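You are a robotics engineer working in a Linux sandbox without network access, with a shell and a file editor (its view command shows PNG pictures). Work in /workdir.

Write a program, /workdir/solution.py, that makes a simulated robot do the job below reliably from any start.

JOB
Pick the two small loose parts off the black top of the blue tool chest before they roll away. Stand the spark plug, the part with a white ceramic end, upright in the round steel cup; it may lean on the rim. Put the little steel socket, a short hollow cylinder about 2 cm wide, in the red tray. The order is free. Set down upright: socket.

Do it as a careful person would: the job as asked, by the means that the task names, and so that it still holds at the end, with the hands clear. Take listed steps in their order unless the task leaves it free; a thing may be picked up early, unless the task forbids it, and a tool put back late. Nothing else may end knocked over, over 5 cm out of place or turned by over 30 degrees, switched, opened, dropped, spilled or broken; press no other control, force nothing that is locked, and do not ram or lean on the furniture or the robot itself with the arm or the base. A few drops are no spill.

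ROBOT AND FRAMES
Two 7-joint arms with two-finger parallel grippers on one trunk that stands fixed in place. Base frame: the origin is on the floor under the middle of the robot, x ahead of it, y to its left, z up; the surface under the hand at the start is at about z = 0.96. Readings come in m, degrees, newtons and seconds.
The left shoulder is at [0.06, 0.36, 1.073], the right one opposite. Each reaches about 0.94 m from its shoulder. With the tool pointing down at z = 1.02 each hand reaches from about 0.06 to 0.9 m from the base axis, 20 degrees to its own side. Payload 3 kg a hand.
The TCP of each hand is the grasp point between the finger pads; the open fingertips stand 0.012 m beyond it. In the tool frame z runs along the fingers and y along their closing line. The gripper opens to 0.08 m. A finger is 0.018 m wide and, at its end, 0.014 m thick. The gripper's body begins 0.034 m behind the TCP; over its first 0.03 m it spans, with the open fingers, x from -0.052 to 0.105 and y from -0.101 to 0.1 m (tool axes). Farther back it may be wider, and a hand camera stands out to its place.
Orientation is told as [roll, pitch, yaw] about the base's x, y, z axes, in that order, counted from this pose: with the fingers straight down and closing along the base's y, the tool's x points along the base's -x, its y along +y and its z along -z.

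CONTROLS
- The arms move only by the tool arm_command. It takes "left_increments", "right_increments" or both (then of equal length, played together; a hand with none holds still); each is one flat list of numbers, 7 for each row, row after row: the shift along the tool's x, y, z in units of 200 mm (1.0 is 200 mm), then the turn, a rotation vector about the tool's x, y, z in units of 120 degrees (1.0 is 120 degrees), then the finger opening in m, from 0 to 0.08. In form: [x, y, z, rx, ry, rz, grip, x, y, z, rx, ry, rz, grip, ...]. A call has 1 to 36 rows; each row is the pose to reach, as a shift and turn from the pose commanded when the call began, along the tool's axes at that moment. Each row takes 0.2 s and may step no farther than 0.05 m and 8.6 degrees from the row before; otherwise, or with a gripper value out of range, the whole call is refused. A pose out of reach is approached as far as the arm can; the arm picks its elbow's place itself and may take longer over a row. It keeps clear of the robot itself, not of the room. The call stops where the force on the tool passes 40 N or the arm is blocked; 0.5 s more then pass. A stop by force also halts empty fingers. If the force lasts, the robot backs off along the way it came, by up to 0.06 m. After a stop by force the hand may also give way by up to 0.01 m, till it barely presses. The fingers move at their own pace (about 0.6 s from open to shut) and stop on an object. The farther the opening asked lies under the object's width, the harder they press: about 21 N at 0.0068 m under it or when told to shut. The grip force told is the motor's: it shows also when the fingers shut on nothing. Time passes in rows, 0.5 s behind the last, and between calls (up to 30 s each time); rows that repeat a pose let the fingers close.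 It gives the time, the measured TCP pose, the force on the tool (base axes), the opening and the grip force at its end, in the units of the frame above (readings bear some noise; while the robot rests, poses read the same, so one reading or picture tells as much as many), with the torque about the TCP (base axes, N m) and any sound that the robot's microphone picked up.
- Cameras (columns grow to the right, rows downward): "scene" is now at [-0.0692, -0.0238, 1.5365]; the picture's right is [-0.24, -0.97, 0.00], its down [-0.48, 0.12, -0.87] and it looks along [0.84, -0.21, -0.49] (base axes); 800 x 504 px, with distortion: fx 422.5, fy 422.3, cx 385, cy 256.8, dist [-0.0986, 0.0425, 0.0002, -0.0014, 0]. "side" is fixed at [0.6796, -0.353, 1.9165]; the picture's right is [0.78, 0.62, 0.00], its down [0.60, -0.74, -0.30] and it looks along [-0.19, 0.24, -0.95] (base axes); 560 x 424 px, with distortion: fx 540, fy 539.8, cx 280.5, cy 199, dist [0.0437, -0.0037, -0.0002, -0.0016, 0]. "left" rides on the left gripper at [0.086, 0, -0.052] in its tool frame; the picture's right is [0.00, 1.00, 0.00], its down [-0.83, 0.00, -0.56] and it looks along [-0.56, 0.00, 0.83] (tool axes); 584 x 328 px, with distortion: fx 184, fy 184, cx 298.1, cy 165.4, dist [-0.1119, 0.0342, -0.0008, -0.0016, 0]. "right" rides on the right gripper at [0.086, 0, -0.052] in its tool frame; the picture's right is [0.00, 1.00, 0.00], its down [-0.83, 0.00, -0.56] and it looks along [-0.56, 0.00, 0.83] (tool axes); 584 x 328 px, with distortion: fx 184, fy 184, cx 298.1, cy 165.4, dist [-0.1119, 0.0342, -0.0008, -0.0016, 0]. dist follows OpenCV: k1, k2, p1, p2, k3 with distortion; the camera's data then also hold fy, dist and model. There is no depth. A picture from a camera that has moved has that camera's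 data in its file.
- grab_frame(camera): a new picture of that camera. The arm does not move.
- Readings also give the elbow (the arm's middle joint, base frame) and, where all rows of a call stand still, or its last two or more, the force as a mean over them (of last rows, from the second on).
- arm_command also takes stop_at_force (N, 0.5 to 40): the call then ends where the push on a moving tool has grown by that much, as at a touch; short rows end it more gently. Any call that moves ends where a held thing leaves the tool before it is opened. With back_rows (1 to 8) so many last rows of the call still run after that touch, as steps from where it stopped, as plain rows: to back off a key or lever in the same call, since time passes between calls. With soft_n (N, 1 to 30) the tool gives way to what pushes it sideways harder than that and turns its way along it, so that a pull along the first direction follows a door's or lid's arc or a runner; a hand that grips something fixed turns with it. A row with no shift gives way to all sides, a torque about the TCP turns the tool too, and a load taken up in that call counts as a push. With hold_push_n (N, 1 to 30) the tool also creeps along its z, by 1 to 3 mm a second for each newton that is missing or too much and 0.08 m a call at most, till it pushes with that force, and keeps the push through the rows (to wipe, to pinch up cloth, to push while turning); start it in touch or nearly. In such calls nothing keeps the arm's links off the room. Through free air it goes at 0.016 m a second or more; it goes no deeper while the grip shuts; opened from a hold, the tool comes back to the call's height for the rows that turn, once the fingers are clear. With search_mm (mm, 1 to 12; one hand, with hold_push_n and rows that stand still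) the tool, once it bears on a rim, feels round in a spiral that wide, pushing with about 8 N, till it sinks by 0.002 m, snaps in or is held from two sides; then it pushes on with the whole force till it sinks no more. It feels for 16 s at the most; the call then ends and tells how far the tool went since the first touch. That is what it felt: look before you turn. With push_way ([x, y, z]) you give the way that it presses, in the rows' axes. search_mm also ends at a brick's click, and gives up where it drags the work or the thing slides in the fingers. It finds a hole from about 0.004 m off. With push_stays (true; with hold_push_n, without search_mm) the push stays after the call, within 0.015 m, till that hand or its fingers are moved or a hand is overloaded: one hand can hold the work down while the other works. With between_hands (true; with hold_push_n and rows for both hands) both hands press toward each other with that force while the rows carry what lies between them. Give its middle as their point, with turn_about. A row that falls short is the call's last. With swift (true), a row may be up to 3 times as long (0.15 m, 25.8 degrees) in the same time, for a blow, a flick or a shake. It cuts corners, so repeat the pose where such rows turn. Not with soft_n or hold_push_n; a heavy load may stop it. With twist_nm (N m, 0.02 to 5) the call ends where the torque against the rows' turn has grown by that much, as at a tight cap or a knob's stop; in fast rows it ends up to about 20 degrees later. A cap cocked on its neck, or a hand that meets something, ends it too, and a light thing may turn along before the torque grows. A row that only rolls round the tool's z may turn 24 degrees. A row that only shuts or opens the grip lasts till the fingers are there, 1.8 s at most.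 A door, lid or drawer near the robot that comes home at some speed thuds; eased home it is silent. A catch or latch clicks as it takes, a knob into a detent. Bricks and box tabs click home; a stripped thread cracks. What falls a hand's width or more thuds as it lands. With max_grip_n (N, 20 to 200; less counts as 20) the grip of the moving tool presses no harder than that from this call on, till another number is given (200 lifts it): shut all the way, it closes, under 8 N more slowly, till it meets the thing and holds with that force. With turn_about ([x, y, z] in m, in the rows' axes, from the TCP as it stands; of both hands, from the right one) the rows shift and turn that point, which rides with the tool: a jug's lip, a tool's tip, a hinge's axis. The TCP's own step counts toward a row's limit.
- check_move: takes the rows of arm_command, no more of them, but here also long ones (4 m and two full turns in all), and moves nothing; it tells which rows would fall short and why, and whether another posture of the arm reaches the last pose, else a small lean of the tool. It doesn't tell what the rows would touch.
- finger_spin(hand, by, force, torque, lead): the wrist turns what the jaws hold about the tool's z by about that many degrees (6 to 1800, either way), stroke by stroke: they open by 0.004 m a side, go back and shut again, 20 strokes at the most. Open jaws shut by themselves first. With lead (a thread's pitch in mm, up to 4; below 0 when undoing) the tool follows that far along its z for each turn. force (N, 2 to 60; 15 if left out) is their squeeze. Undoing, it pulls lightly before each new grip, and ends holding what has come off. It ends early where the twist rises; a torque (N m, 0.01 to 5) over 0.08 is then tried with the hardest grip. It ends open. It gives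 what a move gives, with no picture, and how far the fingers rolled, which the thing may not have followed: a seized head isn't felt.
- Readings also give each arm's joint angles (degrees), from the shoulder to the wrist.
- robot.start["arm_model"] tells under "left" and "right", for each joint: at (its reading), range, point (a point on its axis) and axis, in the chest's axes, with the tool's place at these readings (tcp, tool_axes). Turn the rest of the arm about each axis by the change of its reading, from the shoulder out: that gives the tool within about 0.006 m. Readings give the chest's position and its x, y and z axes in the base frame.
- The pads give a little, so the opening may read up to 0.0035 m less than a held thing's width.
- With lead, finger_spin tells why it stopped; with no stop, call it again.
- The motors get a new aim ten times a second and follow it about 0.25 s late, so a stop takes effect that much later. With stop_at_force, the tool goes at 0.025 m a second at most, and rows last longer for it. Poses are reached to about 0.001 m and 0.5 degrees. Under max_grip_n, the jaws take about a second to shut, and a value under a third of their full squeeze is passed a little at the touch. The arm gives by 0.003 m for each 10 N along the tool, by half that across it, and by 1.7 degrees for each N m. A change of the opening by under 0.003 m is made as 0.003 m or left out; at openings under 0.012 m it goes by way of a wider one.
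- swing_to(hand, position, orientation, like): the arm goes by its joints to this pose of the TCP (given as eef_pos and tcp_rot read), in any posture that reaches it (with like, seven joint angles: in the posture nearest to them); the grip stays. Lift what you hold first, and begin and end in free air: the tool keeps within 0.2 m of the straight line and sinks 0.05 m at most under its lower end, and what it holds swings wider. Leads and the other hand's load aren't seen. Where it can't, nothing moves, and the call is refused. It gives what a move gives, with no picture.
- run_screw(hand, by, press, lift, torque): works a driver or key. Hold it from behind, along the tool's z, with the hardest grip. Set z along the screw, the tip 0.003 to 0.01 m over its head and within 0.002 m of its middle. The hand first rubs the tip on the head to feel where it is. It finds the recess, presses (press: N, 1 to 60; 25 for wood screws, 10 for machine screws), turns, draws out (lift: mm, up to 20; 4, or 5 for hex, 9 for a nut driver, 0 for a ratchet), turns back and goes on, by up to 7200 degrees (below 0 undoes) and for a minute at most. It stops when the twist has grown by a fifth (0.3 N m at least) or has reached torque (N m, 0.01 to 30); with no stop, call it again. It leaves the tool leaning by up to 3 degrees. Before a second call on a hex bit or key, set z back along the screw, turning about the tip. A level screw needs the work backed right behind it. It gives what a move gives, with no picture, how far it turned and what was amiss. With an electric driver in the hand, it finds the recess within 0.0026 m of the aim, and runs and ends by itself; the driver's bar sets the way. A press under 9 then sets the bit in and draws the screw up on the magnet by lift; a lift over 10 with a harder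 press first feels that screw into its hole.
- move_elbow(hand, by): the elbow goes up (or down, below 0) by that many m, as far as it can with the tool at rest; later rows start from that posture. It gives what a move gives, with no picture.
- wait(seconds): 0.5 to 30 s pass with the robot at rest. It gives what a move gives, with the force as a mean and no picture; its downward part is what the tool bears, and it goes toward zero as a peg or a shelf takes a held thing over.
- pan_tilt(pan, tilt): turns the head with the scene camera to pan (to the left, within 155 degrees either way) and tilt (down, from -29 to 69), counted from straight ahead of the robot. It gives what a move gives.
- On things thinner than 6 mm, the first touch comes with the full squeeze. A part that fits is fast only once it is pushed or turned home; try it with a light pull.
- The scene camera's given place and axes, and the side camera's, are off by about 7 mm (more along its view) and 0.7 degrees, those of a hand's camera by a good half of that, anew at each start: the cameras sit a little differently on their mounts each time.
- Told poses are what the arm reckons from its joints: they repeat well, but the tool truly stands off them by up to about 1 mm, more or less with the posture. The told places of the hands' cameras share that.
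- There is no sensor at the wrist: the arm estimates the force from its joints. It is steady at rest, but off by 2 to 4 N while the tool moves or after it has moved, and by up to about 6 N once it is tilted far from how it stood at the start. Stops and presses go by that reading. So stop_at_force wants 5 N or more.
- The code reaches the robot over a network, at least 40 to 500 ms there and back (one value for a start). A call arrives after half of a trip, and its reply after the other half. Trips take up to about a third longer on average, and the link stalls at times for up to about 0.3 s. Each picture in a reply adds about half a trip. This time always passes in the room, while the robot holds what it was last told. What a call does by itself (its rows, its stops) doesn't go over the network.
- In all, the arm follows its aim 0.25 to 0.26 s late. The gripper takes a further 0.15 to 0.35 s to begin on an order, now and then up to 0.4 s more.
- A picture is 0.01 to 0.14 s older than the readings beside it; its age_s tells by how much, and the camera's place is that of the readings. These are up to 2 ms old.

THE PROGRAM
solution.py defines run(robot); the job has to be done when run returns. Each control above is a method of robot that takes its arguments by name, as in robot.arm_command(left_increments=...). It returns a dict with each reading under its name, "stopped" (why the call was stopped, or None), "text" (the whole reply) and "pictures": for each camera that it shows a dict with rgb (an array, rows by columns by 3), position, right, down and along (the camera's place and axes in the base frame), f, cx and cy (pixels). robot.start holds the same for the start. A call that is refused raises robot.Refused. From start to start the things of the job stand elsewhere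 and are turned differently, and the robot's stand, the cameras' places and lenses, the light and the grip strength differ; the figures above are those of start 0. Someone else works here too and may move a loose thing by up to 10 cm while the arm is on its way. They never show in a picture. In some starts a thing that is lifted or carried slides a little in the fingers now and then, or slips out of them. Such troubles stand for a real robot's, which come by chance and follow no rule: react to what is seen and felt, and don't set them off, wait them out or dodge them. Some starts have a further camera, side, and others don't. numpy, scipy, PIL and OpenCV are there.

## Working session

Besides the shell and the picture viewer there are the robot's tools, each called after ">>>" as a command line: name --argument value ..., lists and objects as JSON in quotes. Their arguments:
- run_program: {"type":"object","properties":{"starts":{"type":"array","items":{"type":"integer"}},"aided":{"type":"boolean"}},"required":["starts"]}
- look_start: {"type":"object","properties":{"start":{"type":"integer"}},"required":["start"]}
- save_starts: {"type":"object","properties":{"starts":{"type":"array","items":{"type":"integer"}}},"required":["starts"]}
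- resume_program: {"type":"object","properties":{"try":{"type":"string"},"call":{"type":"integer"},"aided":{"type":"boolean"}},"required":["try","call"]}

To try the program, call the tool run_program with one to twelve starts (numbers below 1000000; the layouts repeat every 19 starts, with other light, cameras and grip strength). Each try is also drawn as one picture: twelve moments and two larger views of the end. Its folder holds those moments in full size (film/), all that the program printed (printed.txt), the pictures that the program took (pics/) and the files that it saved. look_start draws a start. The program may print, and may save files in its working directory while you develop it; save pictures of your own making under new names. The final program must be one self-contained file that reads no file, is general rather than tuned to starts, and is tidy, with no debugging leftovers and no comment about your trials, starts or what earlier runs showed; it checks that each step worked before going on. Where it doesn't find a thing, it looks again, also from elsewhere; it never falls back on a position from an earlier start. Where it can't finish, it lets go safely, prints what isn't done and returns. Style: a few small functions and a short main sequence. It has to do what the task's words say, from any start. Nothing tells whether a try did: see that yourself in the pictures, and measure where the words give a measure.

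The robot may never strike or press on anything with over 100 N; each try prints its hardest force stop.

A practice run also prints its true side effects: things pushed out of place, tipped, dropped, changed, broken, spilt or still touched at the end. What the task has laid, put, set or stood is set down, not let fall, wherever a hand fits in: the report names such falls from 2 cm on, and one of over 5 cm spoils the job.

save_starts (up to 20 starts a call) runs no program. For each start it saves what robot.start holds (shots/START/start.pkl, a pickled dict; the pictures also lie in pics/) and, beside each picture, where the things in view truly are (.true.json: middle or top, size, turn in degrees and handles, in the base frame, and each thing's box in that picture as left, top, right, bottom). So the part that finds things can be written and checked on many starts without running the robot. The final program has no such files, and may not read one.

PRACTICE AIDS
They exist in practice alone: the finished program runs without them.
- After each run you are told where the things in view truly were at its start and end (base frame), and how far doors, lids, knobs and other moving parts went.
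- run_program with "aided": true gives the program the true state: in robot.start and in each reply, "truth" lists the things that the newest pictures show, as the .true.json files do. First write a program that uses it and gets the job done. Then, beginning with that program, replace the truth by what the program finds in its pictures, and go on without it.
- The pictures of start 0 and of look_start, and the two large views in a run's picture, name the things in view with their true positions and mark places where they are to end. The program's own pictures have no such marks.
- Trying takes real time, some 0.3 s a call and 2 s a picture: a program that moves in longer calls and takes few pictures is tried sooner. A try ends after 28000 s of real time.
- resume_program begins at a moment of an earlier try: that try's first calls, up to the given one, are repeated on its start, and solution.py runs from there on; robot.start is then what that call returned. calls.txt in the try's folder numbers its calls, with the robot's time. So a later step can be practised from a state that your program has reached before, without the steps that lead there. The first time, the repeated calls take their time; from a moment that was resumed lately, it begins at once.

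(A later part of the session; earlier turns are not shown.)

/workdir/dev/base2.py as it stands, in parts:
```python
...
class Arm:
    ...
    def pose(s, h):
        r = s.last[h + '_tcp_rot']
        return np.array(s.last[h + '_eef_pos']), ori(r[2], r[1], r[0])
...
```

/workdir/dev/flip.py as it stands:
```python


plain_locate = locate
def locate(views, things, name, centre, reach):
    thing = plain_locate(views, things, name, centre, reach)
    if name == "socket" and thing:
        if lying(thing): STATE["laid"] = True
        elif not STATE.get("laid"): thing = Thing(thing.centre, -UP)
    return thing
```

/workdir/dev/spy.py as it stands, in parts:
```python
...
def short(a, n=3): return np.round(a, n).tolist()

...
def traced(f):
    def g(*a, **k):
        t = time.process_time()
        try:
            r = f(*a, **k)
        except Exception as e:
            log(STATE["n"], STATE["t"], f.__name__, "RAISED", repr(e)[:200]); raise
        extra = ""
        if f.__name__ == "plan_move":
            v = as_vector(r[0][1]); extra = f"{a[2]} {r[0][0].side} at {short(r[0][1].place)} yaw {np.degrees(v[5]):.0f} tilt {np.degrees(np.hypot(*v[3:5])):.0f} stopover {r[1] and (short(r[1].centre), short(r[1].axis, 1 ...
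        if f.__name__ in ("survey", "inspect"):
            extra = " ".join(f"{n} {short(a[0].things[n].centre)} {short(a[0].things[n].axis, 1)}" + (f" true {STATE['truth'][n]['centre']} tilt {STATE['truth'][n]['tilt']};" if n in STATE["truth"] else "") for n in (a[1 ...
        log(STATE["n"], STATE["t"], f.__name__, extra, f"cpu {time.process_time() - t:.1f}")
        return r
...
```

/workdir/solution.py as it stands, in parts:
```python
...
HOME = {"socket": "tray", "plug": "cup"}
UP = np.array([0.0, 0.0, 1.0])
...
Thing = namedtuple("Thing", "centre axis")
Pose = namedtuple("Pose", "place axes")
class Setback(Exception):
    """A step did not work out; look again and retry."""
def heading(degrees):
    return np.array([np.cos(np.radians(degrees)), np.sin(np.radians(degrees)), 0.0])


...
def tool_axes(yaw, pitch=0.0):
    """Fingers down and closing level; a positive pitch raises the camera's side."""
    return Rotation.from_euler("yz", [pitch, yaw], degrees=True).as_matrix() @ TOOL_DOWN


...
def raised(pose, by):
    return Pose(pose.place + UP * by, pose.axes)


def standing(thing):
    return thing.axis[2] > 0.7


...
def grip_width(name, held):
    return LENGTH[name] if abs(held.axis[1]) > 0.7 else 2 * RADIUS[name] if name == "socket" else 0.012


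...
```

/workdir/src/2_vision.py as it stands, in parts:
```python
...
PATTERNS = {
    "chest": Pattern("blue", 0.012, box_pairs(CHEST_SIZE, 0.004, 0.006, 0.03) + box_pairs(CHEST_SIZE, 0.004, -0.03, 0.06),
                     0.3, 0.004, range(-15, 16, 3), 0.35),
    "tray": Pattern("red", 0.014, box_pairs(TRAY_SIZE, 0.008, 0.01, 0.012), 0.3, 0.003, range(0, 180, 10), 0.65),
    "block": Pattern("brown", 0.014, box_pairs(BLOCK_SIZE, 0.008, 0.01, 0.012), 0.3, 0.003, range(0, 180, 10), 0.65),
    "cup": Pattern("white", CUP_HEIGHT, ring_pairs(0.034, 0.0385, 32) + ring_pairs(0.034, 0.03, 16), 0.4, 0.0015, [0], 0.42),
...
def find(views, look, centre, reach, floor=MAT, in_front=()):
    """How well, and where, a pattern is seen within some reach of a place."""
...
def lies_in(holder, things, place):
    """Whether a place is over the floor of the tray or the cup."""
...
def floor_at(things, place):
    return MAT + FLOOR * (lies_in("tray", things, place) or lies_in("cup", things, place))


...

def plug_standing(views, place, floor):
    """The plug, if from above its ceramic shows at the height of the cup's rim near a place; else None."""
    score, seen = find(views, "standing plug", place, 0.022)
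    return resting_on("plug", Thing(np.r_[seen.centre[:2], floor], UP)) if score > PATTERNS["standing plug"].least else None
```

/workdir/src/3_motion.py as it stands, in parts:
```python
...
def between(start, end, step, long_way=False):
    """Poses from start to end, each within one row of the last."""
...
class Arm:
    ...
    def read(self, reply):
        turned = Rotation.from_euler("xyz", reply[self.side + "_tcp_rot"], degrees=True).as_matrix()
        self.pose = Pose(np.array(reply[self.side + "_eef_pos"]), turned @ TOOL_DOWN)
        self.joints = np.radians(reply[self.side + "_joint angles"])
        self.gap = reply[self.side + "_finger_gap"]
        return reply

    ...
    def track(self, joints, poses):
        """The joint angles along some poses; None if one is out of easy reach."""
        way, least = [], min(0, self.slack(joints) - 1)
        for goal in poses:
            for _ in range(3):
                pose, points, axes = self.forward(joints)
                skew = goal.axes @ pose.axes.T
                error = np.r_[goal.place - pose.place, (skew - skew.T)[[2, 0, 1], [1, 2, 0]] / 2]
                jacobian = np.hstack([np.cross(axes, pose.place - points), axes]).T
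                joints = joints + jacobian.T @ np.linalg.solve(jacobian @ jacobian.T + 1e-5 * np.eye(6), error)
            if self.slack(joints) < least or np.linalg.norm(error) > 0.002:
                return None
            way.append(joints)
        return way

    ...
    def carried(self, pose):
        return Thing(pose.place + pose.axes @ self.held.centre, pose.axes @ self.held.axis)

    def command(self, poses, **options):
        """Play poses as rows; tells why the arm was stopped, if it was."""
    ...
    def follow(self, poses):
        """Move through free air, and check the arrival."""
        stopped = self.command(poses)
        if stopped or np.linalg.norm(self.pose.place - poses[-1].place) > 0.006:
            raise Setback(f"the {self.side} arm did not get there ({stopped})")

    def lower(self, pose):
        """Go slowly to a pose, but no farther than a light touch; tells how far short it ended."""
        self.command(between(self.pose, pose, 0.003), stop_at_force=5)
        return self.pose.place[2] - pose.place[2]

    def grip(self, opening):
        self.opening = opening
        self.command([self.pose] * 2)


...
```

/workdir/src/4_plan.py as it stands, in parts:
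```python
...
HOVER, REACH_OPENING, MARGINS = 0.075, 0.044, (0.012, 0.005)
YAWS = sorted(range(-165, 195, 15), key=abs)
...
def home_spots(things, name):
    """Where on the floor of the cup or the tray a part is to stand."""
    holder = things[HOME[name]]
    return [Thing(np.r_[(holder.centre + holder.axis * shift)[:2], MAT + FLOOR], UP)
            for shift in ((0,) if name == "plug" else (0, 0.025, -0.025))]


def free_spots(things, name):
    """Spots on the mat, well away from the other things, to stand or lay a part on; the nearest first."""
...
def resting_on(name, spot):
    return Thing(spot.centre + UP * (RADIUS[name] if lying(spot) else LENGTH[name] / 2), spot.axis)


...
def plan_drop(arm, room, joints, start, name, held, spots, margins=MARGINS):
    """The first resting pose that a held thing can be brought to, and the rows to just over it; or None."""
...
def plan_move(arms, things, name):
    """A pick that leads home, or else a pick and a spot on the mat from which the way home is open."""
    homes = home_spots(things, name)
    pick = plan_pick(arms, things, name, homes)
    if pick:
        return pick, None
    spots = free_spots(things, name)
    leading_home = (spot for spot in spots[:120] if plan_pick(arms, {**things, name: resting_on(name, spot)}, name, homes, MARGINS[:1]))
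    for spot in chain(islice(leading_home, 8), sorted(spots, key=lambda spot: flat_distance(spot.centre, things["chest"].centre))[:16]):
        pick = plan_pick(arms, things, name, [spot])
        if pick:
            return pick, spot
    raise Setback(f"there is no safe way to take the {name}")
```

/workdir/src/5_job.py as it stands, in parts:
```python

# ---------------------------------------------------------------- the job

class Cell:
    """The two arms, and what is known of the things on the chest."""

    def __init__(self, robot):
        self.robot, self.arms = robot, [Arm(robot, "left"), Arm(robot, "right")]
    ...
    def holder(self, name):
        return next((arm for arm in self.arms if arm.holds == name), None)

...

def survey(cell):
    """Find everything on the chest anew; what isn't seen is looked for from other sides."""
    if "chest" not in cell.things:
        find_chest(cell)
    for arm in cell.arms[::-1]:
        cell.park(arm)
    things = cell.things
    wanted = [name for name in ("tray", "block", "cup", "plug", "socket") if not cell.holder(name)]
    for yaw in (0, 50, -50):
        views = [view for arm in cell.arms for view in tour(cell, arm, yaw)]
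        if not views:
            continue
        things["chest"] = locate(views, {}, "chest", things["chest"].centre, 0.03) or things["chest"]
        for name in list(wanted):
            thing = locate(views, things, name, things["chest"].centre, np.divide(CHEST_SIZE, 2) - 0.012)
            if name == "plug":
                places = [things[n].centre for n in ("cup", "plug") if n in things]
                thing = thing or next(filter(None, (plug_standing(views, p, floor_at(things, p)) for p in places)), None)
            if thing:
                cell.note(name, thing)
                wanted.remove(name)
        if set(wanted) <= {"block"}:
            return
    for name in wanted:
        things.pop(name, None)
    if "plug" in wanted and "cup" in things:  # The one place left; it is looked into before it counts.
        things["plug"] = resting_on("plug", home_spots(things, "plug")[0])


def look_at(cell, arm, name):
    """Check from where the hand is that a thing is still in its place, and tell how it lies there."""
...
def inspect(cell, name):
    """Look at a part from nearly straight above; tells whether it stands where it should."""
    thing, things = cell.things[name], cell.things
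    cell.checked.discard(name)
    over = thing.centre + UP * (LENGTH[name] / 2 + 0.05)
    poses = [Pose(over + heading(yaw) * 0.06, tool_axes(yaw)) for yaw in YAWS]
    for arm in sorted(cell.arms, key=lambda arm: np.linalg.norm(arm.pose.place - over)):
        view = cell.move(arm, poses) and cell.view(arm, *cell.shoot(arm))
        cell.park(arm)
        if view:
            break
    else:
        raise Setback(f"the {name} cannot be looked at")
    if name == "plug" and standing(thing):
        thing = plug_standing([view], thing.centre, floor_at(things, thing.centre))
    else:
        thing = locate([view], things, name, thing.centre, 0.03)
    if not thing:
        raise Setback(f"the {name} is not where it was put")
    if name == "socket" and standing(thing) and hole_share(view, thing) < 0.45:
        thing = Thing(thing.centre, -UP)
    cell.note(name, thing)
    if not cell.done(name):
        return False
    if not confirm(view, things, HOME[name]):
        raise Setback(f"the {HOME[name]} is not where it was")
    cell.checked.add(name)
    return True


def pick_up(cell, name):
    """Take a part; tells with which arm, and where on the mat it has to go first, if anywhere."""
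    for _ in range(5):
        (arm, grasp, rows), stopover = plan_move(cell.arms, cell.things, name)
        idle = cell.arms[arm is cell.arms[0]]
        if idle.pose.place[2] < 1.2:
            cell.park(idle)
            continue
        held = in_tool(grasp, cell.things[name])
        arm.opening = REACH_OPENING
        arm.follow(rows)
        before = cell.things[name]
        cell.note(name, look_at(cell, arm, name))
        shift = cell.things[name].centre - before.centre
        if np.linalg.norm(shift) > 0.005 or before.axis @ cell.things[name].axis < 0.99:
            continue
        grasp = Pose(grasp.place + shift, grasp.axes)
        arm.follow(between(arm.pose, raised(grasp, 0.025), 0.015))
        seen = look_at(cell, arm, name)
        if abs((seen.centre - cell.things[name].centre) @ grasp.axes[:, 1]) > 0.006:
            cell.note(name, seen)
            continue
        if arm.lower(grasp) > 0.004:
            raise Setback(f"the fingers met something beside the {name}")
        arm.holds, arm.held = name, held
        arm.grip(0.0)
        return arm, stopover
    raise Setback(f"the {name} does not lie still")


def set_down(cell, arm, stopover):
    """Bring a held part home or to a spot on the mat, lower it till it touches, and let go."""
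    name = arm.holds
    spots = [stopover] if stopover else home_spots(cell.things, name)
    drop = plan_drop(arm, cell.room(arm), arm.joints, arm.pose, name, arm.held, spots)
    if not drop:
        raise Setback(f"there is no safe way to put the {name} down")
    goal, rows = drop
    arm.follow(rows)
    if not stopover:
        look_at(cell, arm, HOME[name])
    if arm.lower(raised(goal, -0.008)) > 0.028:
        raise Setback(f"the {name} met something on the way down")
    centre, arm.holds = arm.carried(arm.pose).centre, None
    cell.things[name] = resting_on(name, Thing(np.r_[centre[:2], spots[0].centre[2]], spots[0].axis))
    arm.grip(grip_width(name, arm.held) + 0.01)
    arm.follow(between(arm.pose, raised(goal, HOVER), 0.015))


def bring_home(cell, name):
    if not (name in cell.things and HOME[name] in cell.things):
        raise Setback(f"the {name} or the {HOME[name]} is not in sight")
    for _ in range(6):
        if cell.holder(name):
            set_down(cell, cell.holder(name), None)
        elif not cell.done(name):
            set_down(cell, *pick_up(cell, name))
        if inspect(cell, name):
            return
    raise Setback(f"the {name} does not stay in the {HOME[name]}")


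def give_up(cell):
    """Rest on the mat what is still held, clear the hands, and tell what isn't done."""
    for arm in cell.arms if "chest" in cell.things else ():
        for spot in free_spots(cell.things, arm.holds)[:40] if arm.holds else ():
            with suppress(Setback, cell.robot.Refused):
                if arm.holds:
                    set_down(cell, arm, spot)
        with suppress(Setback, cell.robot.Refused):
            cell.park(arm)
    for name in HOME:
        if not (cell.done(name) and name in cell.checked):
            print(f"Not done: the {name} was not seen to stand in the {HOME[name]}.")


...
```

>>> run_program --starts '[3,5,8,22,31,32,33,34]' --aided true

```text
start 3: the program ran to its end; ended at 116 s after 49 calls; force stops 0; side effects: none; picture: runs/013_start3/film.png
truly, at the start (base frame, m): spark plug middle [0.669, -0.3, 0.969], turned 90.0 degrees; steel cup middle [0.499, -0.151, 0.99], turned 174.0 degrees; three-eighths drive socket middle [0.738, 0.101, 0.974], turned -33.0 degrees; red tray middle [0.615, -0.087, 0.971], turned 81.0 degrees
truly, at the end (base frame, m): spark plug middle [0.498, -0.154, 1.005], turned -177.0 degrees; steel cup middle [0.499, -0.151, 0.99], turned 174.0 degrees; three-eighths drive socket middle [0.616, -0.089, 0.978], turned -33.0 degrees; red tray middle [0.615, -0.087, 0.971], turned 81.0 degrees
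truly, parts that move: top tool chest drawer slides from 0 (shut) to 375 (open) mm: 0 at the start, 0 to 0 on the way, 0 at the end; second tool chest drawer slides from 0 (shut) to 375 (open) mm: 0 at the start, 0 to 0 on the way, 0 at the end; third tool chest drawer slides from 0 (shut) to 375 (open) mm: 0 at the start, 0 to 0 on the way, 0 at the end; fourth tool chest drawer slides from 0 (shut) to 375 (open) mm: 0 at the start, 0 to 0 on the way, 0 at the end
The plug stands in the cup and the socket in the tray.

start 5: the program ran to its end; ended at 239 s after 112 calls; force stops 0; side effects: none; picture: runs/013_start5/film.png
truly, at the start (base frame, m): spark plug middle [0.719, -0.3, 0.969], turned 90.0 degrees; steel cup middle [0.882, -0.178, 0.99], turned 65.0 degrees; three-eighths drive socket middle [0.763, -0.204, 0.974], turned -9.0 degrees; red tray middle [0.7, 0.06, 0.971], turned 86.0 degrees
truly, at the end (base frame, m): spark plug middle [0.881, -0.178, 1.005], turned 80.0 degrees; steel cup middle [0.882, -0.178, 0.99], turned 65.0 degrees; three-eighths drive socket middle [0.704, 0.062, 0.978], turned -7.0 degrees; red tray middle [0.7, 0.06, 0.971], turned 86.0 degrees
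truly, parts that move: top tool chest drawer slides from 0 (shut) to 375 (open) mm: 0 at the start, 0 to 0 on the way, 0 at the end; second tool chest drawer slides from 0 (shut) to 375 (open) mm: 0 at the start, 0 to 0 on the way, 0 at the end; third tool chest drawer slides from 0 (shut) to 375 (open) mm: 0 at the start, 0 to 0 on the way, 0 at the end; fourth tool chest drawer slides from 0 (shut) to 375 (open) mm: 0 at the start, 0 to 0 on the way, 0 at the end
Looking again: the plug cannot be looked at
The plug stands in the cup and the socket in the tray.

start 8: the program ran to its end; ended at 104 s after 48 calls; force stops 0; side effects: none; picture: runs/013_start8/film.png
truly, at the start (base frame, m): spark plug middle [0.619, -0.3, 0.969], turned 90.0 degrees; steel cup middle [0.434, -0.15, 0.99], turned 51.0 degrees; three-eighths drive socket middle [0.519, -0.117, 0.974], turned -108.0 degrees; red tray middle [0.694, 0.05, 0.971], turned -172.0 degrees; sanding block middle [0.758, -0.07, 0.971], turned 90.0 degrees; top tool chest drawer middle [0.519, -0.1, 0.872], slid to 0.0 (shut 0.0, open 0.375)
truly, at the end (base frame, m): spark plug middle [0.441, -0.154, 1.005], turned 83.0 degrees; steel cup middle [0.434, -0.15, 0.99], turned 51.0 degrees; three-eighths drive socket middle [0.697, 0.048, 0.978], turned -93.0 degrees; red tray middle [0.694, 0.05, 0.971], turned -172.0 degrees
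truly, parts that move: top tool chest drawer slides from 0 (shut) to 375 (open) mm: 0 at the start, 0 to 0 on the way, 0 at the end; second tool chest drawer slides from 0 (shut) to 375 (open) mm: 0 at the start, 0 to 0 on the way, 0 at the end; third tool chest drawer slides from 0 (shut) to 375 (open) mm: 0 at the start, 0 to 0 on the way, 0 at the end; fourth tool chest drawer slides from 0 (shut) to 375 (open) mm: 0 at the start, 0 to 0 on the way, 0 at the end
The plug stands in the cup and the socket in the tray.

start 22: the program ran to its end; ended at 121 s after 49 calls; force stops 0; side effects: none; picture: runs/013_start22/film.png
truly, at the start (base frame, m): spark plug middle [0.669, -0.3, 0.969], turned 90.0 degrees; steel cup middle [0.499, -0.151, 0.99], turned 174.0 degrees; three-eighths drive socket middle [0.738, 0.101, 0.974], turned -33.0 degrees; red tray middle [0.615, -0.087, 0.971], turned 81.0 degrees
truly, at the end (base frame, m): spark plug middle [0.498, -0.152, 1.005], turned -172.0 degrees; steel cup middle [0.499, -0.151, 0.99], turned 174.0 degrees; three-eighths drive socket middle [0.614, -0.087, 0.978], turned -33.0 degrees; red tray middle [0.615, -0.087, 0.971], turned 81.0 degrees
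truly, parts that move: top tool chest drawer slides from 0 (shut) to 375 (open) mm: 0 at the start, 0 to 0 on the way, 0 at the end; second tool chest drawer slides from 0 (shut) to 375 (open) mm: 0 at the start, 0 to 0 on the way, 0 at the end; third tool chest drawer slides from 0 (shut) to 375 (open) mm: 0 at the start, 0 to 0 on the way, 0 at the end; fourth tool chest drawer slides from 0 (shut) to 375 (open) mm: 0 at the start, 0 to 0 on the way, 0 at the end
The plug stands in the cup and the socket in the tray.

start 31: the program ran to its end; ended at 143 s after 60 calls; force stops 0; side effects: none; picture: runs/013_start31/film.png
truly, at the start (base frame, m): spark plug middle [0.719, -0.3, 0.969], turned 90.0 degrees; steel cup middle [0.638, -0.153, 0.99], turned 166.0 degrees; three-eighths drive socket middle [0.524, -0.048, 0.974], turned -118.0 degrees; red tray middle [0.599, 0.085, 0.971], turned -60.0 degrees
truly, at the end (base frame, m): spark plug middle [0.635, -0.155, 1.005], turned 169.0 degrees; steel cup middle [0.638, -0.153, 0.99], turned 165.0 degrees; three-eighths drive socket middle [0.6, 0.083, 0.978], turned -120.0 degrees; red tray middle [0.599, 0.085, 0.971], turned -60.0 degrees
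truly, parts that move: top tool chest drawer slides from 0 (shut) to 375 (open) mm: 0 at the start, 0 to 0 on the way, 0 at the end; second tool chest drawer slides from 0 (shut) to 375 (open) mm: 0 at the start, 0 to 0 on the way, 0 at the end; third tool chest drawer slides from 0 (shut) to 375 (open) mm: 0 at the start, 0 to 0 on the way, 0 at the end; fourth tool chest drawer slides from 0 (shut) to 375 (open) mm: 0 at the start, 0 to 0 on the way, 0 at the end
The plug stands in the cup and the socket in the tray.

start 32: the program ran to its end; ended at 371 s after 196 calls; force stops 0; side effects: none; picture: runs/013_start32/film.png
truly, at the start (base frame, m): spark plug middle [0.619, -0.35, 0.969], turned 90.0 degrees; steel cup middle [0.633, -0.221, 0.99], turned -92.0 degrees; three-eighths drive socket middle [0.486, 0.086, 0.974], turned 104.0 degrees; red tray middle [0.542, -0.094, 0.971], turned 178.0 degrees; sanding block middle [0.758, -0.12, 0.971], turned 90.0 degrees; top tool chest drawer middle [0.519, -0.15, 0.872], slid to 0.0 (shut 0.0, open 0.375)
truly, at the end (base frame, m): spark plug middle [0.612, -0.352, 0.969], turned 90.0 degrees; steel cup middle [0.633, -0.221, 0.99], turned -92.0 degrees; three-eighths drive socket middle [0.541, -0.097, 0.978], turned 106.0 degrees; red tray middle [0.542, -0.094, 0.971], turned 178.0 degrees; cam bearing cap middle [0.435, 0.58, 0.891], turned 89.0 degrees; cam bearing cap middle [0.49, 0.58, 0.891], turned 103.0 degrees; cam bearing cap middle [0.38, 0.58, 0.891], turned 75.0 degrees; cam bearing cap middle [0.545, 0.58, 0.891], turned 87.0 degrees
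truly, parts that move: top tool chest drawer slides from 0 (shut) to 375 (open) mm: 0 at the start, 0 to 0 on the way, 0 at the end; second tool chest drawer slides from 0 (shut) to 375 (open) mm: 0 at the start, 0 to 0 on the way, 0 at the end; third tool chest drawer slides from 0 (shut) to 375 (open) mm: 0 at the start, 0 to 0 on the way, 0 at the end; fourth tool chest drawer slides from 0 (shut) to 375 (open) mm: 0 at the start, 0 to 0 on the way, 0 at the end
Looking again: the plug met something on the way down
Looking again: there is no safe way to put the plug down
Looking again: there is no safe way to put the plug down
Looking again: there is no safe way to put the plug down
Looking again: there is no safe way to put the plug down
Looking again: there is no safe way to put the plug down
Looking again: there is no safe way to put the plug down
Looking again: there is no safe way to put the plug down
Looking again: there is no safe way to put the plug down
Looking again: there is no safe way to put the plug down
Not done: the plug was not seen to stand in the cup.

start 33: the program ran to its end; ended at 118 s after 48 calls; force stops 0; side effects: none; picture: runs/013_start33/film.png
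truly, at the start (base frame, m): spark plug middle [0.669, -0.35, 0.969], turned 90.0 degrees; steel cup middle [0.815, -0.23, 0.99], turned -43.0 degrees; three-eighths drive socket middle [0.525, -0.066, 0.974], turned 134.0 degrees; red tray middle [0.528, 0.114, 0.971], turned 3.0 degrees
truly, at the end (base frame, m): spark plug middle [0.81, -0.229, 1.005], turned 78.0 degrees; steel cup middle [0.815, -0.23, 0.99], turned -43.0 degrees; three-eighths drive socket middle [0.529, 0.117, 0.978], turned 133.0 degrees; red tray middle [0.528, 0.114, 0.971], turned 3.0 degrees; cam bearing cap middle [0.43, 0.58, 0.891], turned 75.0 degrees; cam bearing cap middle [0.485, 0.58, 0.891], turned 89.0 degrees; cam bearing cap middle [0.54, 0.58, 0.891], turned 103.0 degrees
truly, parts that move: top tool chest drawer slides from 0 (shut) to 375 (open) mm: 0 at the start, 0 to 0 on the way, 0 at the end; second tool chest drawer slides from 0 (shut) to 375 (open) mm: 0 at the start, 0 to 0 on the way, 0 at the end; third tool chest drawer slides from 0 (shut) to 375 (open) mm: 0 at the start, 0 to 0 on the way, 0 at the end; fourth tool chest drawer slides from 0 (shut) to 375 (open) mm: 0 at the start, 0 to 0 on the way, 0 at the end
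The plug stands in the cup and the socket in the tray.

start 34: the program ran to its end; ended at 144 s after 67 calls; force stops 0; side effects: none; picture: runs/013_start34/film.png
truly, at the start (base frame, m): spark plug middle [0.669, -0.3, 0.969], turned 90.0 degrees; steel cup middle [0.627, -0.169, 0.99], turned 133.0 degrees; three-eighths drive socket middle [0.518, 0.19, 0.974], turned -57.0 degrees; red tray middle [0.698, 0.107, 0.971], turned 65.0 degrees
truly, at the end (base frame, m): spark plug middle [0.625, -0.171, 1.005], turned 154.0 degrees; steel cup middle [0.627, -0.169, 0.99], turned 133.0 degrees; three-eighths drive socket middle [0.7, 0.108, 0.978], turned -7.0 degrees; red tray middle [0.698, 0.107, 0.971], turned 65.0 degrees
truly, parts that move: top tool chest drawer slides from 0 (shut) to 375 (open) mm: 0 at the start, 0 to 0 on the way, 0 at the end; second tool chest drawer slides from 0 (shut) to 375 (open) mm: 0 at the start, 0 to 0 on the way, 0 at the end; third tool chest drawer slides from 0 (shut) to 375 (open) mm: 0 at the start, 0 to 0 on the way, 0 at the end
Looking again: the socket is not where it was
The plug stands in the cup and the socket in the tray.
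```

```bash
cd /workdir; cut -c1-200 runs/013_start5/log.txt; echo; cut -c1-200 runs/013_start32/log.txt | head -24; echo; cut -c1-200 runs/013_start31/log.txt; grep -h held runs/013_start{3,8,22,33,34}/log.txt
```

```text
16 31.1 survey socket [0.763, -0.205, 0.974] [0.0, 0.0, 1.0] true [0.763, -0.204, 0.974] tilt 0; plug [0.719, -0.3, 0.969] [1.0, -0.0, 0.0] true [0.719, -0.3, 0.969] tilt 90; cpu 3.2
16 31.1 plan_move socket right at [0.763, -0.205, 0.981] yaw 0 tilt 0 stopover None cpu 0.0
22 42.3 pick_up  cpu 0.1
  24 held socket off mm [-0.0, 0.0, -0.0] tilt 0 want 0 gap 0.018
27 55.5 set_down  cpu 0.1
  hole 0.90 tilt 0
31 64.7 inspect socket [0.704, 0.06, 0.978] [0.0, 0.0, 1.0] true [0.704, 0.062, 0.978] tilt 0; cpu 0.1
31 64.7 plan_move plug right at [0.731, -0.3, 0.974] yaw -0 tilt 0 stopover ([0.714, -0.3, 0.96], [0.7, -0.7, 0.0]) cpu 0.6
37 75.1 pick_up  cpu 0.7
41 87.1 set_down  cpu 0.0
44 93.8 inspect plug [0.714, -0.297, 0.969] [0.7, -0.7, 0.0] true [0.714, -0.297, 0.969] tilt 90; cpu 0.1
44 93.8 plan_move plug right at [0.733, -0.317, 0.977] yaw -47 tilt 35 stopover None cpu 0.2
50 103.8 pick_up  cpu 0.3
  52 held plug off mm [0.0, 1.0, -0.0] tilt 1 want 0 gap 0.0096
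55 118.4 set_down  cpu 0.2
58 127.5 inspect RAISED Setback('the plug cannot be looked at')
103 206.4 survey socket [0.705, 0.064, 0.978] [0.0, 0.0, 1.0] true [0.704, 0.062, 0.978] tilt 0; plug [0.865, -0.178, 1.005] [0.0, 0.0, 1.0] true [0.881, -0.178, 1.005] tilt 0; cpu 5.2
  hole 0.97 tilt 0
106 215.6 inspect socket [0.705, 0.063, 0.978] [0.0, 0.0, 1.0] true [0.704, 0.062, 0.978] tilt 0; cpu 0.1
109 229.2 inspect plug [0.878, -0.178, 1.005] [0.0, 0.0, 1.0] true [0.881, -0.178, 1.005] tilt 0; cpu 0.5
  hole 0.89 tilt 0
112 238.8 inspect socket [0.705, 0.063, 0.978] [0.0, 0.0, 1.0] true [0.704, 0.062, 0.978] tilt 0; cpu 0.1

17 33.6 survey socket [0.487, 0.084, 0.974] [0.0, 0.0, 1.0] true [0.486, 0.086, 0.974] tilt 0; plug [0.619, -0.351, 0.969] [1.0, 0.0, 0.0] true [0.619, -0.35, 0.969] tilt 90; cpu 3.2
17 33.6 plan_move socket left at [0.487, 0.084, 0.981] yaw 0 tilt 0 stopover None cpu 0.0
23 45.3 pick_up  cpu 0.1
  25 held socket off mm [1.0, 1.0, -0.0] tilt 0 want 0 gap 0.0189
28 58.2 set_down  cpu 0.1
  hole 0.79 tilt 0
31 65.5 inspect socket [0.543, -0.098, 0.978] [0.0, 0.0, 1.0] true [0.541, -0.097, 0.978] tilt 0; cpu 0.1
31 65.5 plan_move plug right at [0.594, -0.351, 0.974] yaw 22 tilt 0 stopover ([0.615, -0.352, 0.96], [0.7, -0.7, 0.0]) cpu 0.2
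33 69.4 plan_move plug right at [0.599, -0.35, 0.974] yaw 23 tilt 0 stopover ([0.615, -0.352, 0.96], [0.7, -0.7, 0.0]) cpu 0.4
39 77.3 pick_up  cpu 0.8
41 83.4 set_down RAISED Setback('the plug met something on the way down')
  53 held plug off mm [4.0, 0.0, -1.0] tilt 90 want 90 gap 0.0168
  55 held plug off mm [4.0, 0.0, -0.0] tilt 90 want 90 gap 0.0168
  57 held plug off mm [4.0, 1.0, -0.0] tilt 90 want 90 gap 0.0168
58 115.5 survey socket [0.542, -0.099, 0.978] [0.0, 0.0, 1.0] true [0.541, -0.097, 0.978] tilt 0; plug [0.624, -0.35, 0.969] [1.0, 0.0, 0.0] true [0.469, -0.39, 1.275] tilt 90; cpu 2.1
58 115.5 set_down RAISED Setback('there is no safe way to put the plug down')
  69 held plug off mm [4.0, 1.0, -1.0] tilt 90 want 90 gap 0.0168
  71 held plug off mm [4.0, 1.0, -1.0] tilt 90 want 90 gap 0.0168
  73 held plug off mm [4.0, 1.0, -1.0] tilt 90 want 90 gap 0.0168
74 143.9 survey socket [0.541, -0.099, 0.978] [0.0, 0.0, 1.0] true [0.541, -0.097, 0.978] tilt 0; plug [0.624, -0.35, 0.969] [1.0, 0.0, 0.0] true [0.47, -0.39, 1.276] tilt 90; cpu 2.3
74 143.9 set_down RAISED Setback('there is no safe way to put the plug down')
  86 held plug off mm [4.0, 1.0, -1.0] tilt 90 want 90 gap 0.0168
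  88 held plug off mm [4.0, 1.0, -0.0] tilt 90 want 90 gap 0.0168
  90 held plug off mm [3.0, -0.0, -1.0] tilt 90 want 90 gap 0.0168

16 33.6 survey socket [0.525, -0.049, 0.974] [0.0, 0.0, 1.0] true [0.524, -0.048, 0.974] tilt 0; plug [0.719, -0.299, 0.969] [1.0, 0.0, 0.0] true [0.719, -0.3, 0.969] tilt 90; cpu 3.2
16 33.6 plan_move socket right at [0.525, -0.049, 0.981] yaw 0 tilt 0 stopover None cpu 0.0
22 45.8 pick_up  cpu 0.1
  24 held socket off mm [1.0, -1.0, -0.0] tilt 0 want 0 gap 0.0168
27 59.1 set_down  cpu 0.1
  hole 0.81 tilt 0
30 66.6 inspect socket [0.6, 0.084, 0.978] [0.0, 0.0, 1.0] true [0.6, 0.083, 0.978] tilt 0; cpu 0.1
30 66.6 plan_move plug right at [0.731, -0.299, 0.974] yaw 1 tilt 0 stopover ([0.714, -0.301, 0.96], [0.7, 0.7, 0.0]) cpu 0.8
36 78.4 pick_up  cpu 0.9
40 91.4 set_down  cpu 0.0
43 98.5 inspect plug [0.711, -0.303, 0.969] [0.7, 0.7, 0.0] true [0.712, -0.302, 0.969] tilt 90; cpu 0.1
43 98.5 plan_move plug right at [0.73, -0.284, 0.977] yaw 45 tilt 30 stopover None cpu 0.4
49 109.8 pick_up  cpu 0.6
  51 held plug off mm [-1.0, -0.0, -1.0] tilt 6 want 5 gap 0.0092
54 125.3 set_down  cpu 0.5
57 134.2 inspect plug [0.636, -0.154, 1.005] [0.0, 0.0, 1.0] true [0.635, -0.155, 1.005] tilt 0; cpu 0.1
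  hole 0.95 tilt 0
60 143.3 inspect socket [0.601, 0.083, 0.978] [0.0, 0.0, 1.0] true [0.6, 0.083, 0.978] tilt 0; cpu 0.1
  25 held socket off mm [0.0, -0.0, -0.0] tilt 0 want 0 gap 0.0194
  39 held plug off mm [-1.0, -0.0, 1.0] tilt 5 want 5 gap 0.0092
  25 held socket off mm [1.0, 0.0, -1.0] tilt 1 want 0 gap 0.0195
  39 held plug off mm [-3.0, 1.0, 4.0] tilt 3 want 5 gap 0.0092
  25 held socket off mm [1.0, -0.0, -0.0] tilt 0 want 0 gap 0.0194
  39 held plug off mm [0.0, 1.0, 2.0] tilt 4 want 5 gap 0.0094
  25 held socket off mm [-0.0, 0.0, -0.0] tilt 1 want 0 gap 0.0186
  39 held plug off mm [-1.0, 0.0, -2.0] tilt 5 want 5 gap 0.0095
  44 held socket off mm [-1.0, 0.0, 0.0] tilt 0 want 0 gap 0.0186
  58 held plug off mm [-0.0, 0.0, 0.0] tilt 5 want 5 gap 0.0096
```

```bash
cd /workdir; sed -n '36,50p' runs/013_start32/spy.txt | cut -c1-260
```

```text
36 73.0 arm_command right 4 [0.5987, -0.3499, 0.9995] [0.3, -0.3, 23.2] [-0.2, -0.4, 0.5] [3.2, 3.2, -2.3, 125.9, 0.6, 50.7, -22.7] 0.0441  
37 grab_frame right
38 75.6 arm_command right 9 [0.5986, -0.3499, 0.9736] [-0.1, 0.1, 23.3] [0.5, -0.6, 1.2] [3.3, 5.5, -2.2, 127.1, 0.1, 47.4, -22.3] 0.0441  
39 77.3 arm_command right 2 [0.5985, -0.3498, 0.9736] [-0.1, 0.1, 23.3] [0.6, -0.5, 1.3] [3.3, 5.5, -2.2, 127.1, 0.1, 47.4, -22.3] 0.017  
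40 81.3 arm_command right 17 [0.6001, -0.3373, 1.0594] [0.0, 10.1, -44.9] [-0.1, -0.6, -2.9] [3.1, 3.4, -3.1, 114.8, 7.8, 69.2, 41.7] 0.017  
41 83.4 arm_command right 28 [0.6001, -0.3373, 1.0447] [0.0, 10.1, -44.8] [0.1, 0.3, -0.8] [3.2, 4.2, -3.0, 116.1, 7.9, 67.1, 41.4] 0.0168 stopped in row 7 (right hand): the force on the tool changed by as much as was asked; the  
42 86.7 arm_command right 13 [0.4497, -0.3892, 1.2797] [-0.1, 0.0, -0.2] [1.6, -0.3, -0.1] [4.6, -28.7, -6.3, 116.3, -3.1, 92.2, -1.0] 0.0168  
43 87.9 arm_command left 3 [0.4503, 0.3901, 1.2799] [0.0, 0.2, 0.1] [-1.3, -0.1, -1.3] [-13.8, -28.4, 6.8, 116.0, 3.2, 92.4, -7.7] 0.0288  
44 92.6 arm_command left 17 [0.455, 0.0068, 1.1206] [-0.2, 0.0, -0.1] [1.6, -0.3, -0.3] [-1.5, -6.8, 41.6, 117.1, 5.1, 68.0, 37.9] 0.0798  
45 grab_frame left
46 95.2 arm_command left 8 [0.5746, 0.0078, 1.1203] [0.3, -0.1, -0.1] [0.3, 0.7, -0.9] [-2.8, 15.2, 42.0, 95.8, -10.9, 73.3, 41.4] 0.0798  
47 grab_frame left
48 97.9 arm_command left 8 [0.6948, 0.0075, 1.1195] [-0.2, -0.2, 0.0] [-0.5, -0.8, -0.7] [7.6, 38.5, 35.3, 61.6, -21.1, 85.4, 38.2] 0.0798  
49 grab_frame left
50 103.0 arm_command left 20 [0.4502, 0.3893, 1.2816] [0.0, 0.0, 0.0] [0.5, -0.8, 0.1] [-24.5, -29.4, 14.4, 115.7, 7.1, 93.0, -11.5] 0.0798  
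```

```bash
cd /workdir; python - <<'EOF'
p='src/3_motion.py'; s=open(p).read()
a=s.index('    def lower('); b=s.index('    def grip(')
s=s[:a]+'''    def lower(self, pose, beyond=0.0):
        """Go slowly down to a pose, or a little beyond, but no farther than a touch; tells how far short it ended.

        The force reading is rough, so an early touch counts only if it comes again at the same height."""
        for _ in range(4):
            height = self.pose.place[2]
            self.command(between(self.pose, raised(pose, -beyond), 0.003), stop_at_force=6)
            if self.pose.place[2] < pose.place[2] + 0.002 or self.pose.place[2] > height - 0.002:
                break
        return self.pose.place[2] - pose.place[2]

'''+s[b:]
open(p,'w').write(s)
p='src/5_job.py'; s=open(p).read()
s=s.replace('''            if name == "plug":
                places = [things[n].centre for n in ("cup", "plug") if n in things]
                thing = thing or next(filter(None, (plug_standing(views, p, floor_at(things, p)) for p in places)), None)
            if thing:''','''            if name == "plug" and not thing:
                thing = upright_plug(views, things, last_look=yaw == SURVEY_YAWS[-1])
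            if thing:''')
s=s.replace('for yaw in (0, 50, -50):\n        views','for yaw in SURVEY_YAWS:\n        views')
s=s.replace('''    if "plug" in wanted and "cup" in things:  # The one place left; it is looked into before it counts.
        things["plug"] = resting_on("plug", home_spots(things, "plug")[0])
''','')
s=s.replace('''def survey(cell):''','''def upright_plug(views, things, last_look):
    """Where to seek a plug that doesn't lie on the mat: on the spot where it was stood, or else in the cup."""
    stood = "plug" in things and standing(things["plug"])
    if stood and not lies_in("cup", things, things["plug"].centre):
        return plug_standing(views, things["plug"].centre, floor_at(things, things["plug"].centre)) or upright_plug(views, {**things, "plug": None}, True)


def survey(cell):''')
a=s.index('def upright_plug('); b=s.index('def survey(')
s=s[:a]+'''def upright_plug(views, things, last_look):
    """Where to seek a plug that doesn't lie on the mat: on the spot where it was stood, or else in the cup."""
    stood = "plug" in things and standing(things["plug"])
    seen = stood and plug_standing(views, things)
    if not seen and (stood or last_look) and "cup" in things:
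        return resting_on("plug", home_spots(things, "plug")[0])
    return seen


'''+s[b:]
s=s.replace('''# ---------------------------------------------------------------- the job

''','''# ---------------------------------------------------------------- the job

SURVEY_YAWS = (0, 50, -50)


''')
s=s.replace('poses = [Pose(over + heading(yaw) * 0.06, tool_axes(yaw)) for yaw in YAWS]','poses = [Pose(over + heading(yaw) * beyond, tool_axes(yaw)) for beyond in (0.06, 0.03, 0) for yaw in YAWS]')
s=s.replace('thing = plug_standing([view], thing.centre, floor_at(things, thing.centre))','thing = plug_standing([view], things)')
s=s.replace('''    if not thing:
        raise Setback(f"the {name} is not where it was put")''','''    if not thing:
        del things[name]
        raise Setback(f"the {name} is not where it was put")''')
a=s.index('def set_down('); b=s.index('def bring_home(')
s=s[:a]+'''def set_down(cell, arm, spots):
    """Bring a held part to one of some spots, or failing that to a free one, lower it till it touches, and let go."""
    name, room = arm.holds, cell.room(arm)
    for spots in [spots] + [[spot] for spot in free_spots(cell.things, name)[:80]]:
        drop = plan_drop(arm, room, arm.joints, arm.pose, name, arm.held, spots)
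        if drop:
            break
    else:
        raise Setback(f"there is no safe way to put the {name} down")
    goal, rows = drop
    arm.follow(rows)
    if lies_in(HOME[name], cell.things, spots[0].centre):
        look_at(cell, arm, HOME[name])
    if arm.lower(goal, beyond=0.008) > 0.02:
        raise Setback(f"the {name} met something on the way down")
    centre, arm.holds = arm.carried(arm.pose).centre, None
    cell.things[name] = resting_on(name, Thing(np.r_[centre[:2], spots[0].centre[2]], spots[0].axis))
    arm.grip(grip_width(name, arm.held) + 0.01)
    arm.follow(between(arm.pose, raised(goal, HOVER), 0.015))


'''+s[b:]
s=s.replace('set_down(cell, cell.holder(name), None)','set_down(cell, cell.holder(name), home_spots(cell.things, name))')
s=s.replace('"""Take a part; tells with which arm, and where on the mat it has to go first, if anywhere."""','"""Take a part; tells with which arm, and the spots that it can go to next."""')
s=s.replace('(arm, grasp, rows), stopover = plan_move','(arm, grasp, rows), spots = plan_move').replace('return arm, stopover','return arm, spots')
s=s.replace('''        for spot in free_spots(cell.things, arm.holds)[:40] if arm.holds else ():
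            with suppress(Setback, cell.robot.Refused):
                if arm.holds:
                    set_down(cell, arm, spot)
''','''        for _ in range(3):
            with suppress(Setback, cell.robot.Refused):
                if arm.holds:
                    set_down(cell, arm, free_spots(cell.things, arm.holds)[:1])
''')
open(p,'w').write(s)
p='src/4_plan.py'; s=open(p).read()
s=s.replace('        return pick, None\n','        return pick, homes\n').replace('            return pick, spot\n','            return pick, [spot]\n')
s=s.replace('"""A pick that leads home, or else a pick and a spot on the mat from which the way home is open."""','"""A pick and the spots it leads to: home, or else a place on the mat from which the way home is open."""')
open(p,'w').write(s)
p='src/2_vision.py'; s=open(p).read()
a=s.index('def plug_standing(')
s=s[:a]+'''def plug_standing(views, things):
    """The plug, if its ceramic shows at the height of the cup's rim about where it is thought to stand; else None."""
    score, seen = find(views, "standing plug", things["plug"].centre, 0.022)
    if score < PATTERNS["standing plug"].least:
        return None
    return resting_on("plug", Thing(np.r_[seen.centre[:2], floor_at(things, seen.centre)], UP))
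'''
open(p,'w').write(s)
p='dev/spy.py'; s=open(p).read()
s=s.replace('''stopover {r[1] and (short(r[1].centre), short(r[1].axis, 1))}''','''to {short(r[1][0].centre)} {short(r[1][0].axis, 1)}''')
open(p,'w').write(s)
EOF
dev/build.sh dev/spy.py dev/flip.py; python -m pyflakes solution.py 2>/dev/null | head
```

```text
(no output)
```

>>> run_program --starts '[32,35,36,37,38,39]' --aided true

```text
start 32: the program ran to its end; ended at 286 s after 109 calls; force stops 0; side effects: none; picture: runs/014_start32/film.png
truly, at the start (base frame, m): spark plug middle [0.619, -0.35, 0.969], turned 90.0 degrees; steel cup middle [0.633, -0.221, 0.99], turned -92.0 degrees; three-eighths drive socket middle [0.486, 0.086, 0.974], turned 104.0 degrees; red tray middle [0.542, -0.094, 0.971], turned 178.0 degrees; sanding block middle [0.758, -0.12, 0.971], turned 90.0 degrees; top tool chest drawer middle [0.519, -0.15, 0.872], slid to 0.0 (shut 0.0, open 0.375)
truly, at the end (base frame, m): spark plug middle [0.634, -0.222, 1.005], turned 80.0 degrees; steel cup middle [0.633, -0.221, 0.99], turned -93.0 degrees; three-eighths drive socket middle [0.538, -0.096, 0.978], turned 147.0 degrees; red tray middle [0.543, -0.095, 0.971], turned 178.0 degrees; cam bearing cap middle [0.435, 0.58, 0.891], turned 89.0 degrees; cam bearing cap middle [0.49, 0.58, 0.891], turned 103.0 degrees; cam bearing cap middle [0.38, 0.58, 0.891], turned 75.0 degrees; cam bearing cap middle [0.545, 0.58, 0.891], turned 87.0 degrees
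truly, parts that move: top tool chest drawer slides from 0 (shut) to 375 (open) mm: 0 at the start, 0 to 0 on the way, 0 at the end; second tool chest drawer slides from 0 (shut) to 375 (open) mm: 0 at the start, 0 to 0 on the way, 0 at the end; third tool chest drawer slides from 0 (shut) to 375 (open) mm: 0 at the start, 0 to 0 on the way, 0 at the end; fourth tool chest drawer slides from 0 (shut) to 375 (open) mm: 0 at the start, 0 to 0 on the way, 0 at the end
The plug stands in the cup and the socket in the tray.

start 35: the program ran to its end; ended at 886 s after 293 calls; force stops 0; side effects: none; picture: runs/014_start35/film.png
truly, at the start (base frame, m): spark plug middle [0.719, -0.3, 0.969], turned 90.0 degrees; steel cup middle [0.888, -0.195, 0.99], turned 48.0 degrees; three-eighths drive socket middle [0.556, -0.141, 0.974], turned 50.0 degrees; red tray middle [0.681, 0.071, 0.971], turned 140.0 degrees; top tool chest drawer middle [0.619, -0.1, 0.872], slid to 0.0 (shut 0.0, open 0.375); sanding block middle [0.858, -0.07, 0.971], turned 90.0 degrees
truly, at the end (base frame, m): spark plug middle [0.884, -0.193, 1.005], turned 81.0 degrees; steel cup middle [0.888, -0.195, 0.99], turned 48.0 degrees; three-eighths drive socket middle [0.682, 0.07, 0.978], turned 31.0 degrees; red tray middle [0.682, 0.072, 0.971], turned 140.0 degrees
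truly, parts that move: top tool chest drawer slides from 0 (shut) to 375 (open) mm: 0 at the start, 0 to 0 on the way, 0 at the end; second tool chest drawer slides from 0 (shut) to 375 (open) mm: 0 at the start, 0 to 0 on the way, 0 at the end; third tool chest drawer slides from 0 (shut) to 375 (open) mm: 0 at the start, 0 to 0 on the way, 0 at the end; fourth tool chest drawer slides from 0 (shut) to 375 (open) mm: 0 at the start, 0 to 0 on the way, 0 at the end
Looking again: the socket is not where it was
Looking again: the plug cannot be looked at
Looking again: there is no safe way to take the plug
Looking again: there is no safe way to take the plug
Looking again: there is no safe way to take the plug
Looking again: there is no safe way to take the plug
Looking again: there is no safe way to take the plug
Looking again: there is no safe way to take the plug
Looking again: there is no safe way to take the plug
Looking again: there is no safe way to take the plug
Not done: the plug was not seen to stand in the cup.

start 36: the program ran to its end; ended at 279 s after 103 calls; force stops 0; side effects: none; picture: runs/014_start36/film.png
truly, at the start (base frame, m): spark plug middle [0.669, -0.3, 0.969], turned 90.0 degrees; steel cup middle [0.748, -0.193, 0.99], turned -136.0 degrees; three-eighths drive socket middle [0.513, -0.064, 0.974], turned -152.0 degrees; red tray middle [0.698, 0.116, 0.971], turned 140.0 degrees; sanding block middle [0.808, -0.07, 0.971], turned 90.0 degrees; top tool chest drawer middle [0.569, -0.1, 0.872], slid to 0.0 (shut 0.0, open 0.375)
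truly, at the end (base frame, m): spark plug middle [0.745, -0.194, 1.005], turned 147.0 degrees; steel cup middle [0.748, -0.193, 0.99], turned -136.0 degrees; three-eighths drive socket middle [0.695, 0.116, 0.978], turned -147.0 degrees; red tray middle [0.698, 0.116, 0.971], turned 140.0 degrees; sanding block middle [0.808, -0.07, 0.971], turned 90.0 degrees
truly, parts that move: top tool chest drawer slides from 0 (shut) to 375 (open) mm: 0 at the start, 0 to 0 on the way, 0 at the end; second tool chest drawer slides from 0 (shut) to 375 (open) mm: 0 at the start, 0 to 0 on the way, 0 at the end; third tool chest drawer slides from 0 (shut) to 375 (open) mm: 0 at the start, 0 to 0 on the way, 0 at the end; fourth tool chest drawer slides from 0 (shut) to 375 (open) mm: 0 at the start, 0 to 0 on the way, 0 at the end
The plug stands in the cup and the socket in the tray.

start 37: the program ran to its end; ended at 448 s after 194 calls; force stops 0; side effects: socket tipped; socket was dropped, not set down; three-eighths drive socket was let fall 7 cm into its place; picture: runs/014_start37/film.png
truly, at the start (base frame, m): spark plug middle [0.669, -0.3, 0.969], turned 90.0 degrees; steel cup middle [0.739, -0.191, 0.99], turned -122.0 degrees; three-eighths drive socket middle [0.56, 0.178, 0.974], turned -45.0 degrees; red tray middle [0.718, 0.145, 0.971], turned 110.0 degrees
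truly, at the end (base frame, m): spark plug middle [0.669, -0.3, 0.969], turned 90.0 degrees; steel cup middle [0.739, -0.191, 0.99], turned -122.0 degrees; three-eighths drive socket middle [0.471, 0.21, 0.968], turned -173.0 degrees; red tray middle [0.718, 0.145, 0.971], turned 110.0 degrees
truly, parts that move: top tool chest drawer slides from 0 (shut) to 375 (open) mm: 0 at the start, 0 to 0 on the way, 0 at the end; second tool chest drawer slides from 0 (shut) to 375 (open) mm: 0 at the start, 0 to 0 on the way, 0 at the end; third tool chest drawer slides from 0 (shut) to 375 (open) mm: 0 at the start, 0 to 0 on the way, 0 at the end; fourth tool chest drawer slides from 0 (shut) to 375 (open) mm: 0 at the start, 0 to 0 on the way, 0 at the end
Looking again: the socket is not in the fingers
Looking again: the socket is not in the fingers
Looking again: there is no safe way to take the socket
Looking again: there is no safe way to take the socket
Looking again: there is no safe way to take the socket
Looking again: there is no safe way to take the socket
Looking again: there is no safe way to take the socket
Looking again: there is no safe way to take the socket
Looking again: there is no safe way to take the socket
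Looking again: there is no safe way to take the socket
Not done: the socket was not seen to stand in the tray.
Not done: the plug was not seen to stand in the cup.

start 38: the program ran to its end; ended at 215 s after 94 calls; force stops 1, the hardest at 47 N; side effects: none; picture: runs/014_start38/film.png
truly, at the start (base frame, m): spark plug middle [0.619, -0.35, 0.969], turned 90.0 degrees; steel cup middle [0.749, -0.225, 0.99], turned 73.0 degrees; three-eighths drive socket middle [0.408, -0.209, 0.974], turned -17.0 degrees; red tray middle [0.603, 0.116, 0.971], turned 169.0 degrees; top tool chest drawer middle [0.519, -0.15, 0.872], slid to 0.0 (shut 0.0, open 0.375)
truly, at the end (base frame, m): spark plug middle [0.745, -0.223, 1.005], turned 96.0 degrees; steel cup middle [0.749, -0.225, 0.99], turned 73.0 degrees; three-eighths drive socket middle [0.604, 0.119, 0.978], turned -82.0 degrees; red tray middle [0.603, 0.117, 0.971], turned 169.0 degrees; cam bearing cap middle [0.435, 0.58, 0.891], turned 89.0 degrees; cam bearing cap middle [0.49, 0.58, 0.891], turned 103.0 degrees; cam bearing cap middle [0.38, 0.58, 0.891], turned 75.0 degrees; cam bearing cap middle [0.545, 0.58, 0.891], turned 87.0 degrees
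truly, parts that move: top tool chest drawer slides from 0 (shut) to 375 (open) mm: 0 at the start, 0 to 0 on the way, 0 at the end; second tool chest drawer slides from 0 (shut) to 375 (open) mm: 0 at the start, 0 to 0 on the way, 0 at the end; third tool chest drawer slides from 0 (shut) to 375 (open) mm: 0 at the start, 0 to 0 on the way, 0 at the end; fourth tool chest drawer slides from 0 (shut) to 375 (open) mm: 0 at the start, 0 to 0 on the way, 0 at the end
Looking again: the socket is not where it was
Looking again: the socket is not in the fingers
The plug stands in the cup and the socket in the tray.

start 39: the program ran to its end; ended at 707 s after 359 calls; force stops 0; side effects: socket tipped; socket on the floor; plug tray was pushed out of place; plug tray is still touched; socket was dropped, not set down; picture: runs/014_start39/film.png
truly, at the start (base frame, m): spark plug middle [0.669, -0.35, 0.969], turned 90.0 degrees; steel cup middle [0.711, -0.237, 0.99], turned 98.0 degrees; three-eighths drive socket middle [0.639, 0.03, 0.974], turned 60.0 degrees; red tray middle [0.512, -0.008, 0.971], turned 87.0 degrees
truly, at the end (base frame, m): spark plug middle [0.669, -0.35, 0.969], turned 90.0 degrees; steel cup middle [0.711, -0.237, 0.99], turned 98.0 degrees; three-eighths drive socket middle [0.607, 0.531, 0.008], turned 31.0 degrees; red tray middle [0.496, 0.34, 1.273], turned 180.0 degrees; cam bearing cap middle [0.43, 0.58, 0.891], turned 75.0 degrees; cam bearing cap middle [0.485, 0.58, 0.891], turned 89.0 degrees; cam bearing cap middle [0.54, 0.58, 0.891], turned 103.0 degrees
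truly, parts that move: top tool chest drawer slides from 0 (shut) to 375 (open) mm: 0 at the start, 0 to 0 on the way, 0 at the end; second tool chest drawer slides from 0 (shut) to 375 (open) mm: 0 at the start, 0 to 0 on the way, 0 at the end; third tool chest drawer slides from 0 (shut) to 375 (open) mm: 0 at the start, 0 to 0 on the way, 0 at the end; fourth tool chest drawer slides from 0 (shut) to 375 (open) mm: 0 at the start, 0 to 0 on the way, 0 at the end
Looking again: the socket is not in the fingers
Looking again: the socket is not in the fingers
Looking again: the tray is not where it was
Looking again: the socket or the tray is not in sight
Looking again: the socket or the tray is not in sight
Looking again: the socket or the tray is not in sight
Looking again: the socket or the tray is not in sight
Looking again: the socket or the tray is not in sight
Looking again: the socket or the tray is not in sight
Looking again: the socket is not in the fingers
Not done: the socket was not seen to stand in the tray.
Not done: the plug was not seen to stand in the cup.
```

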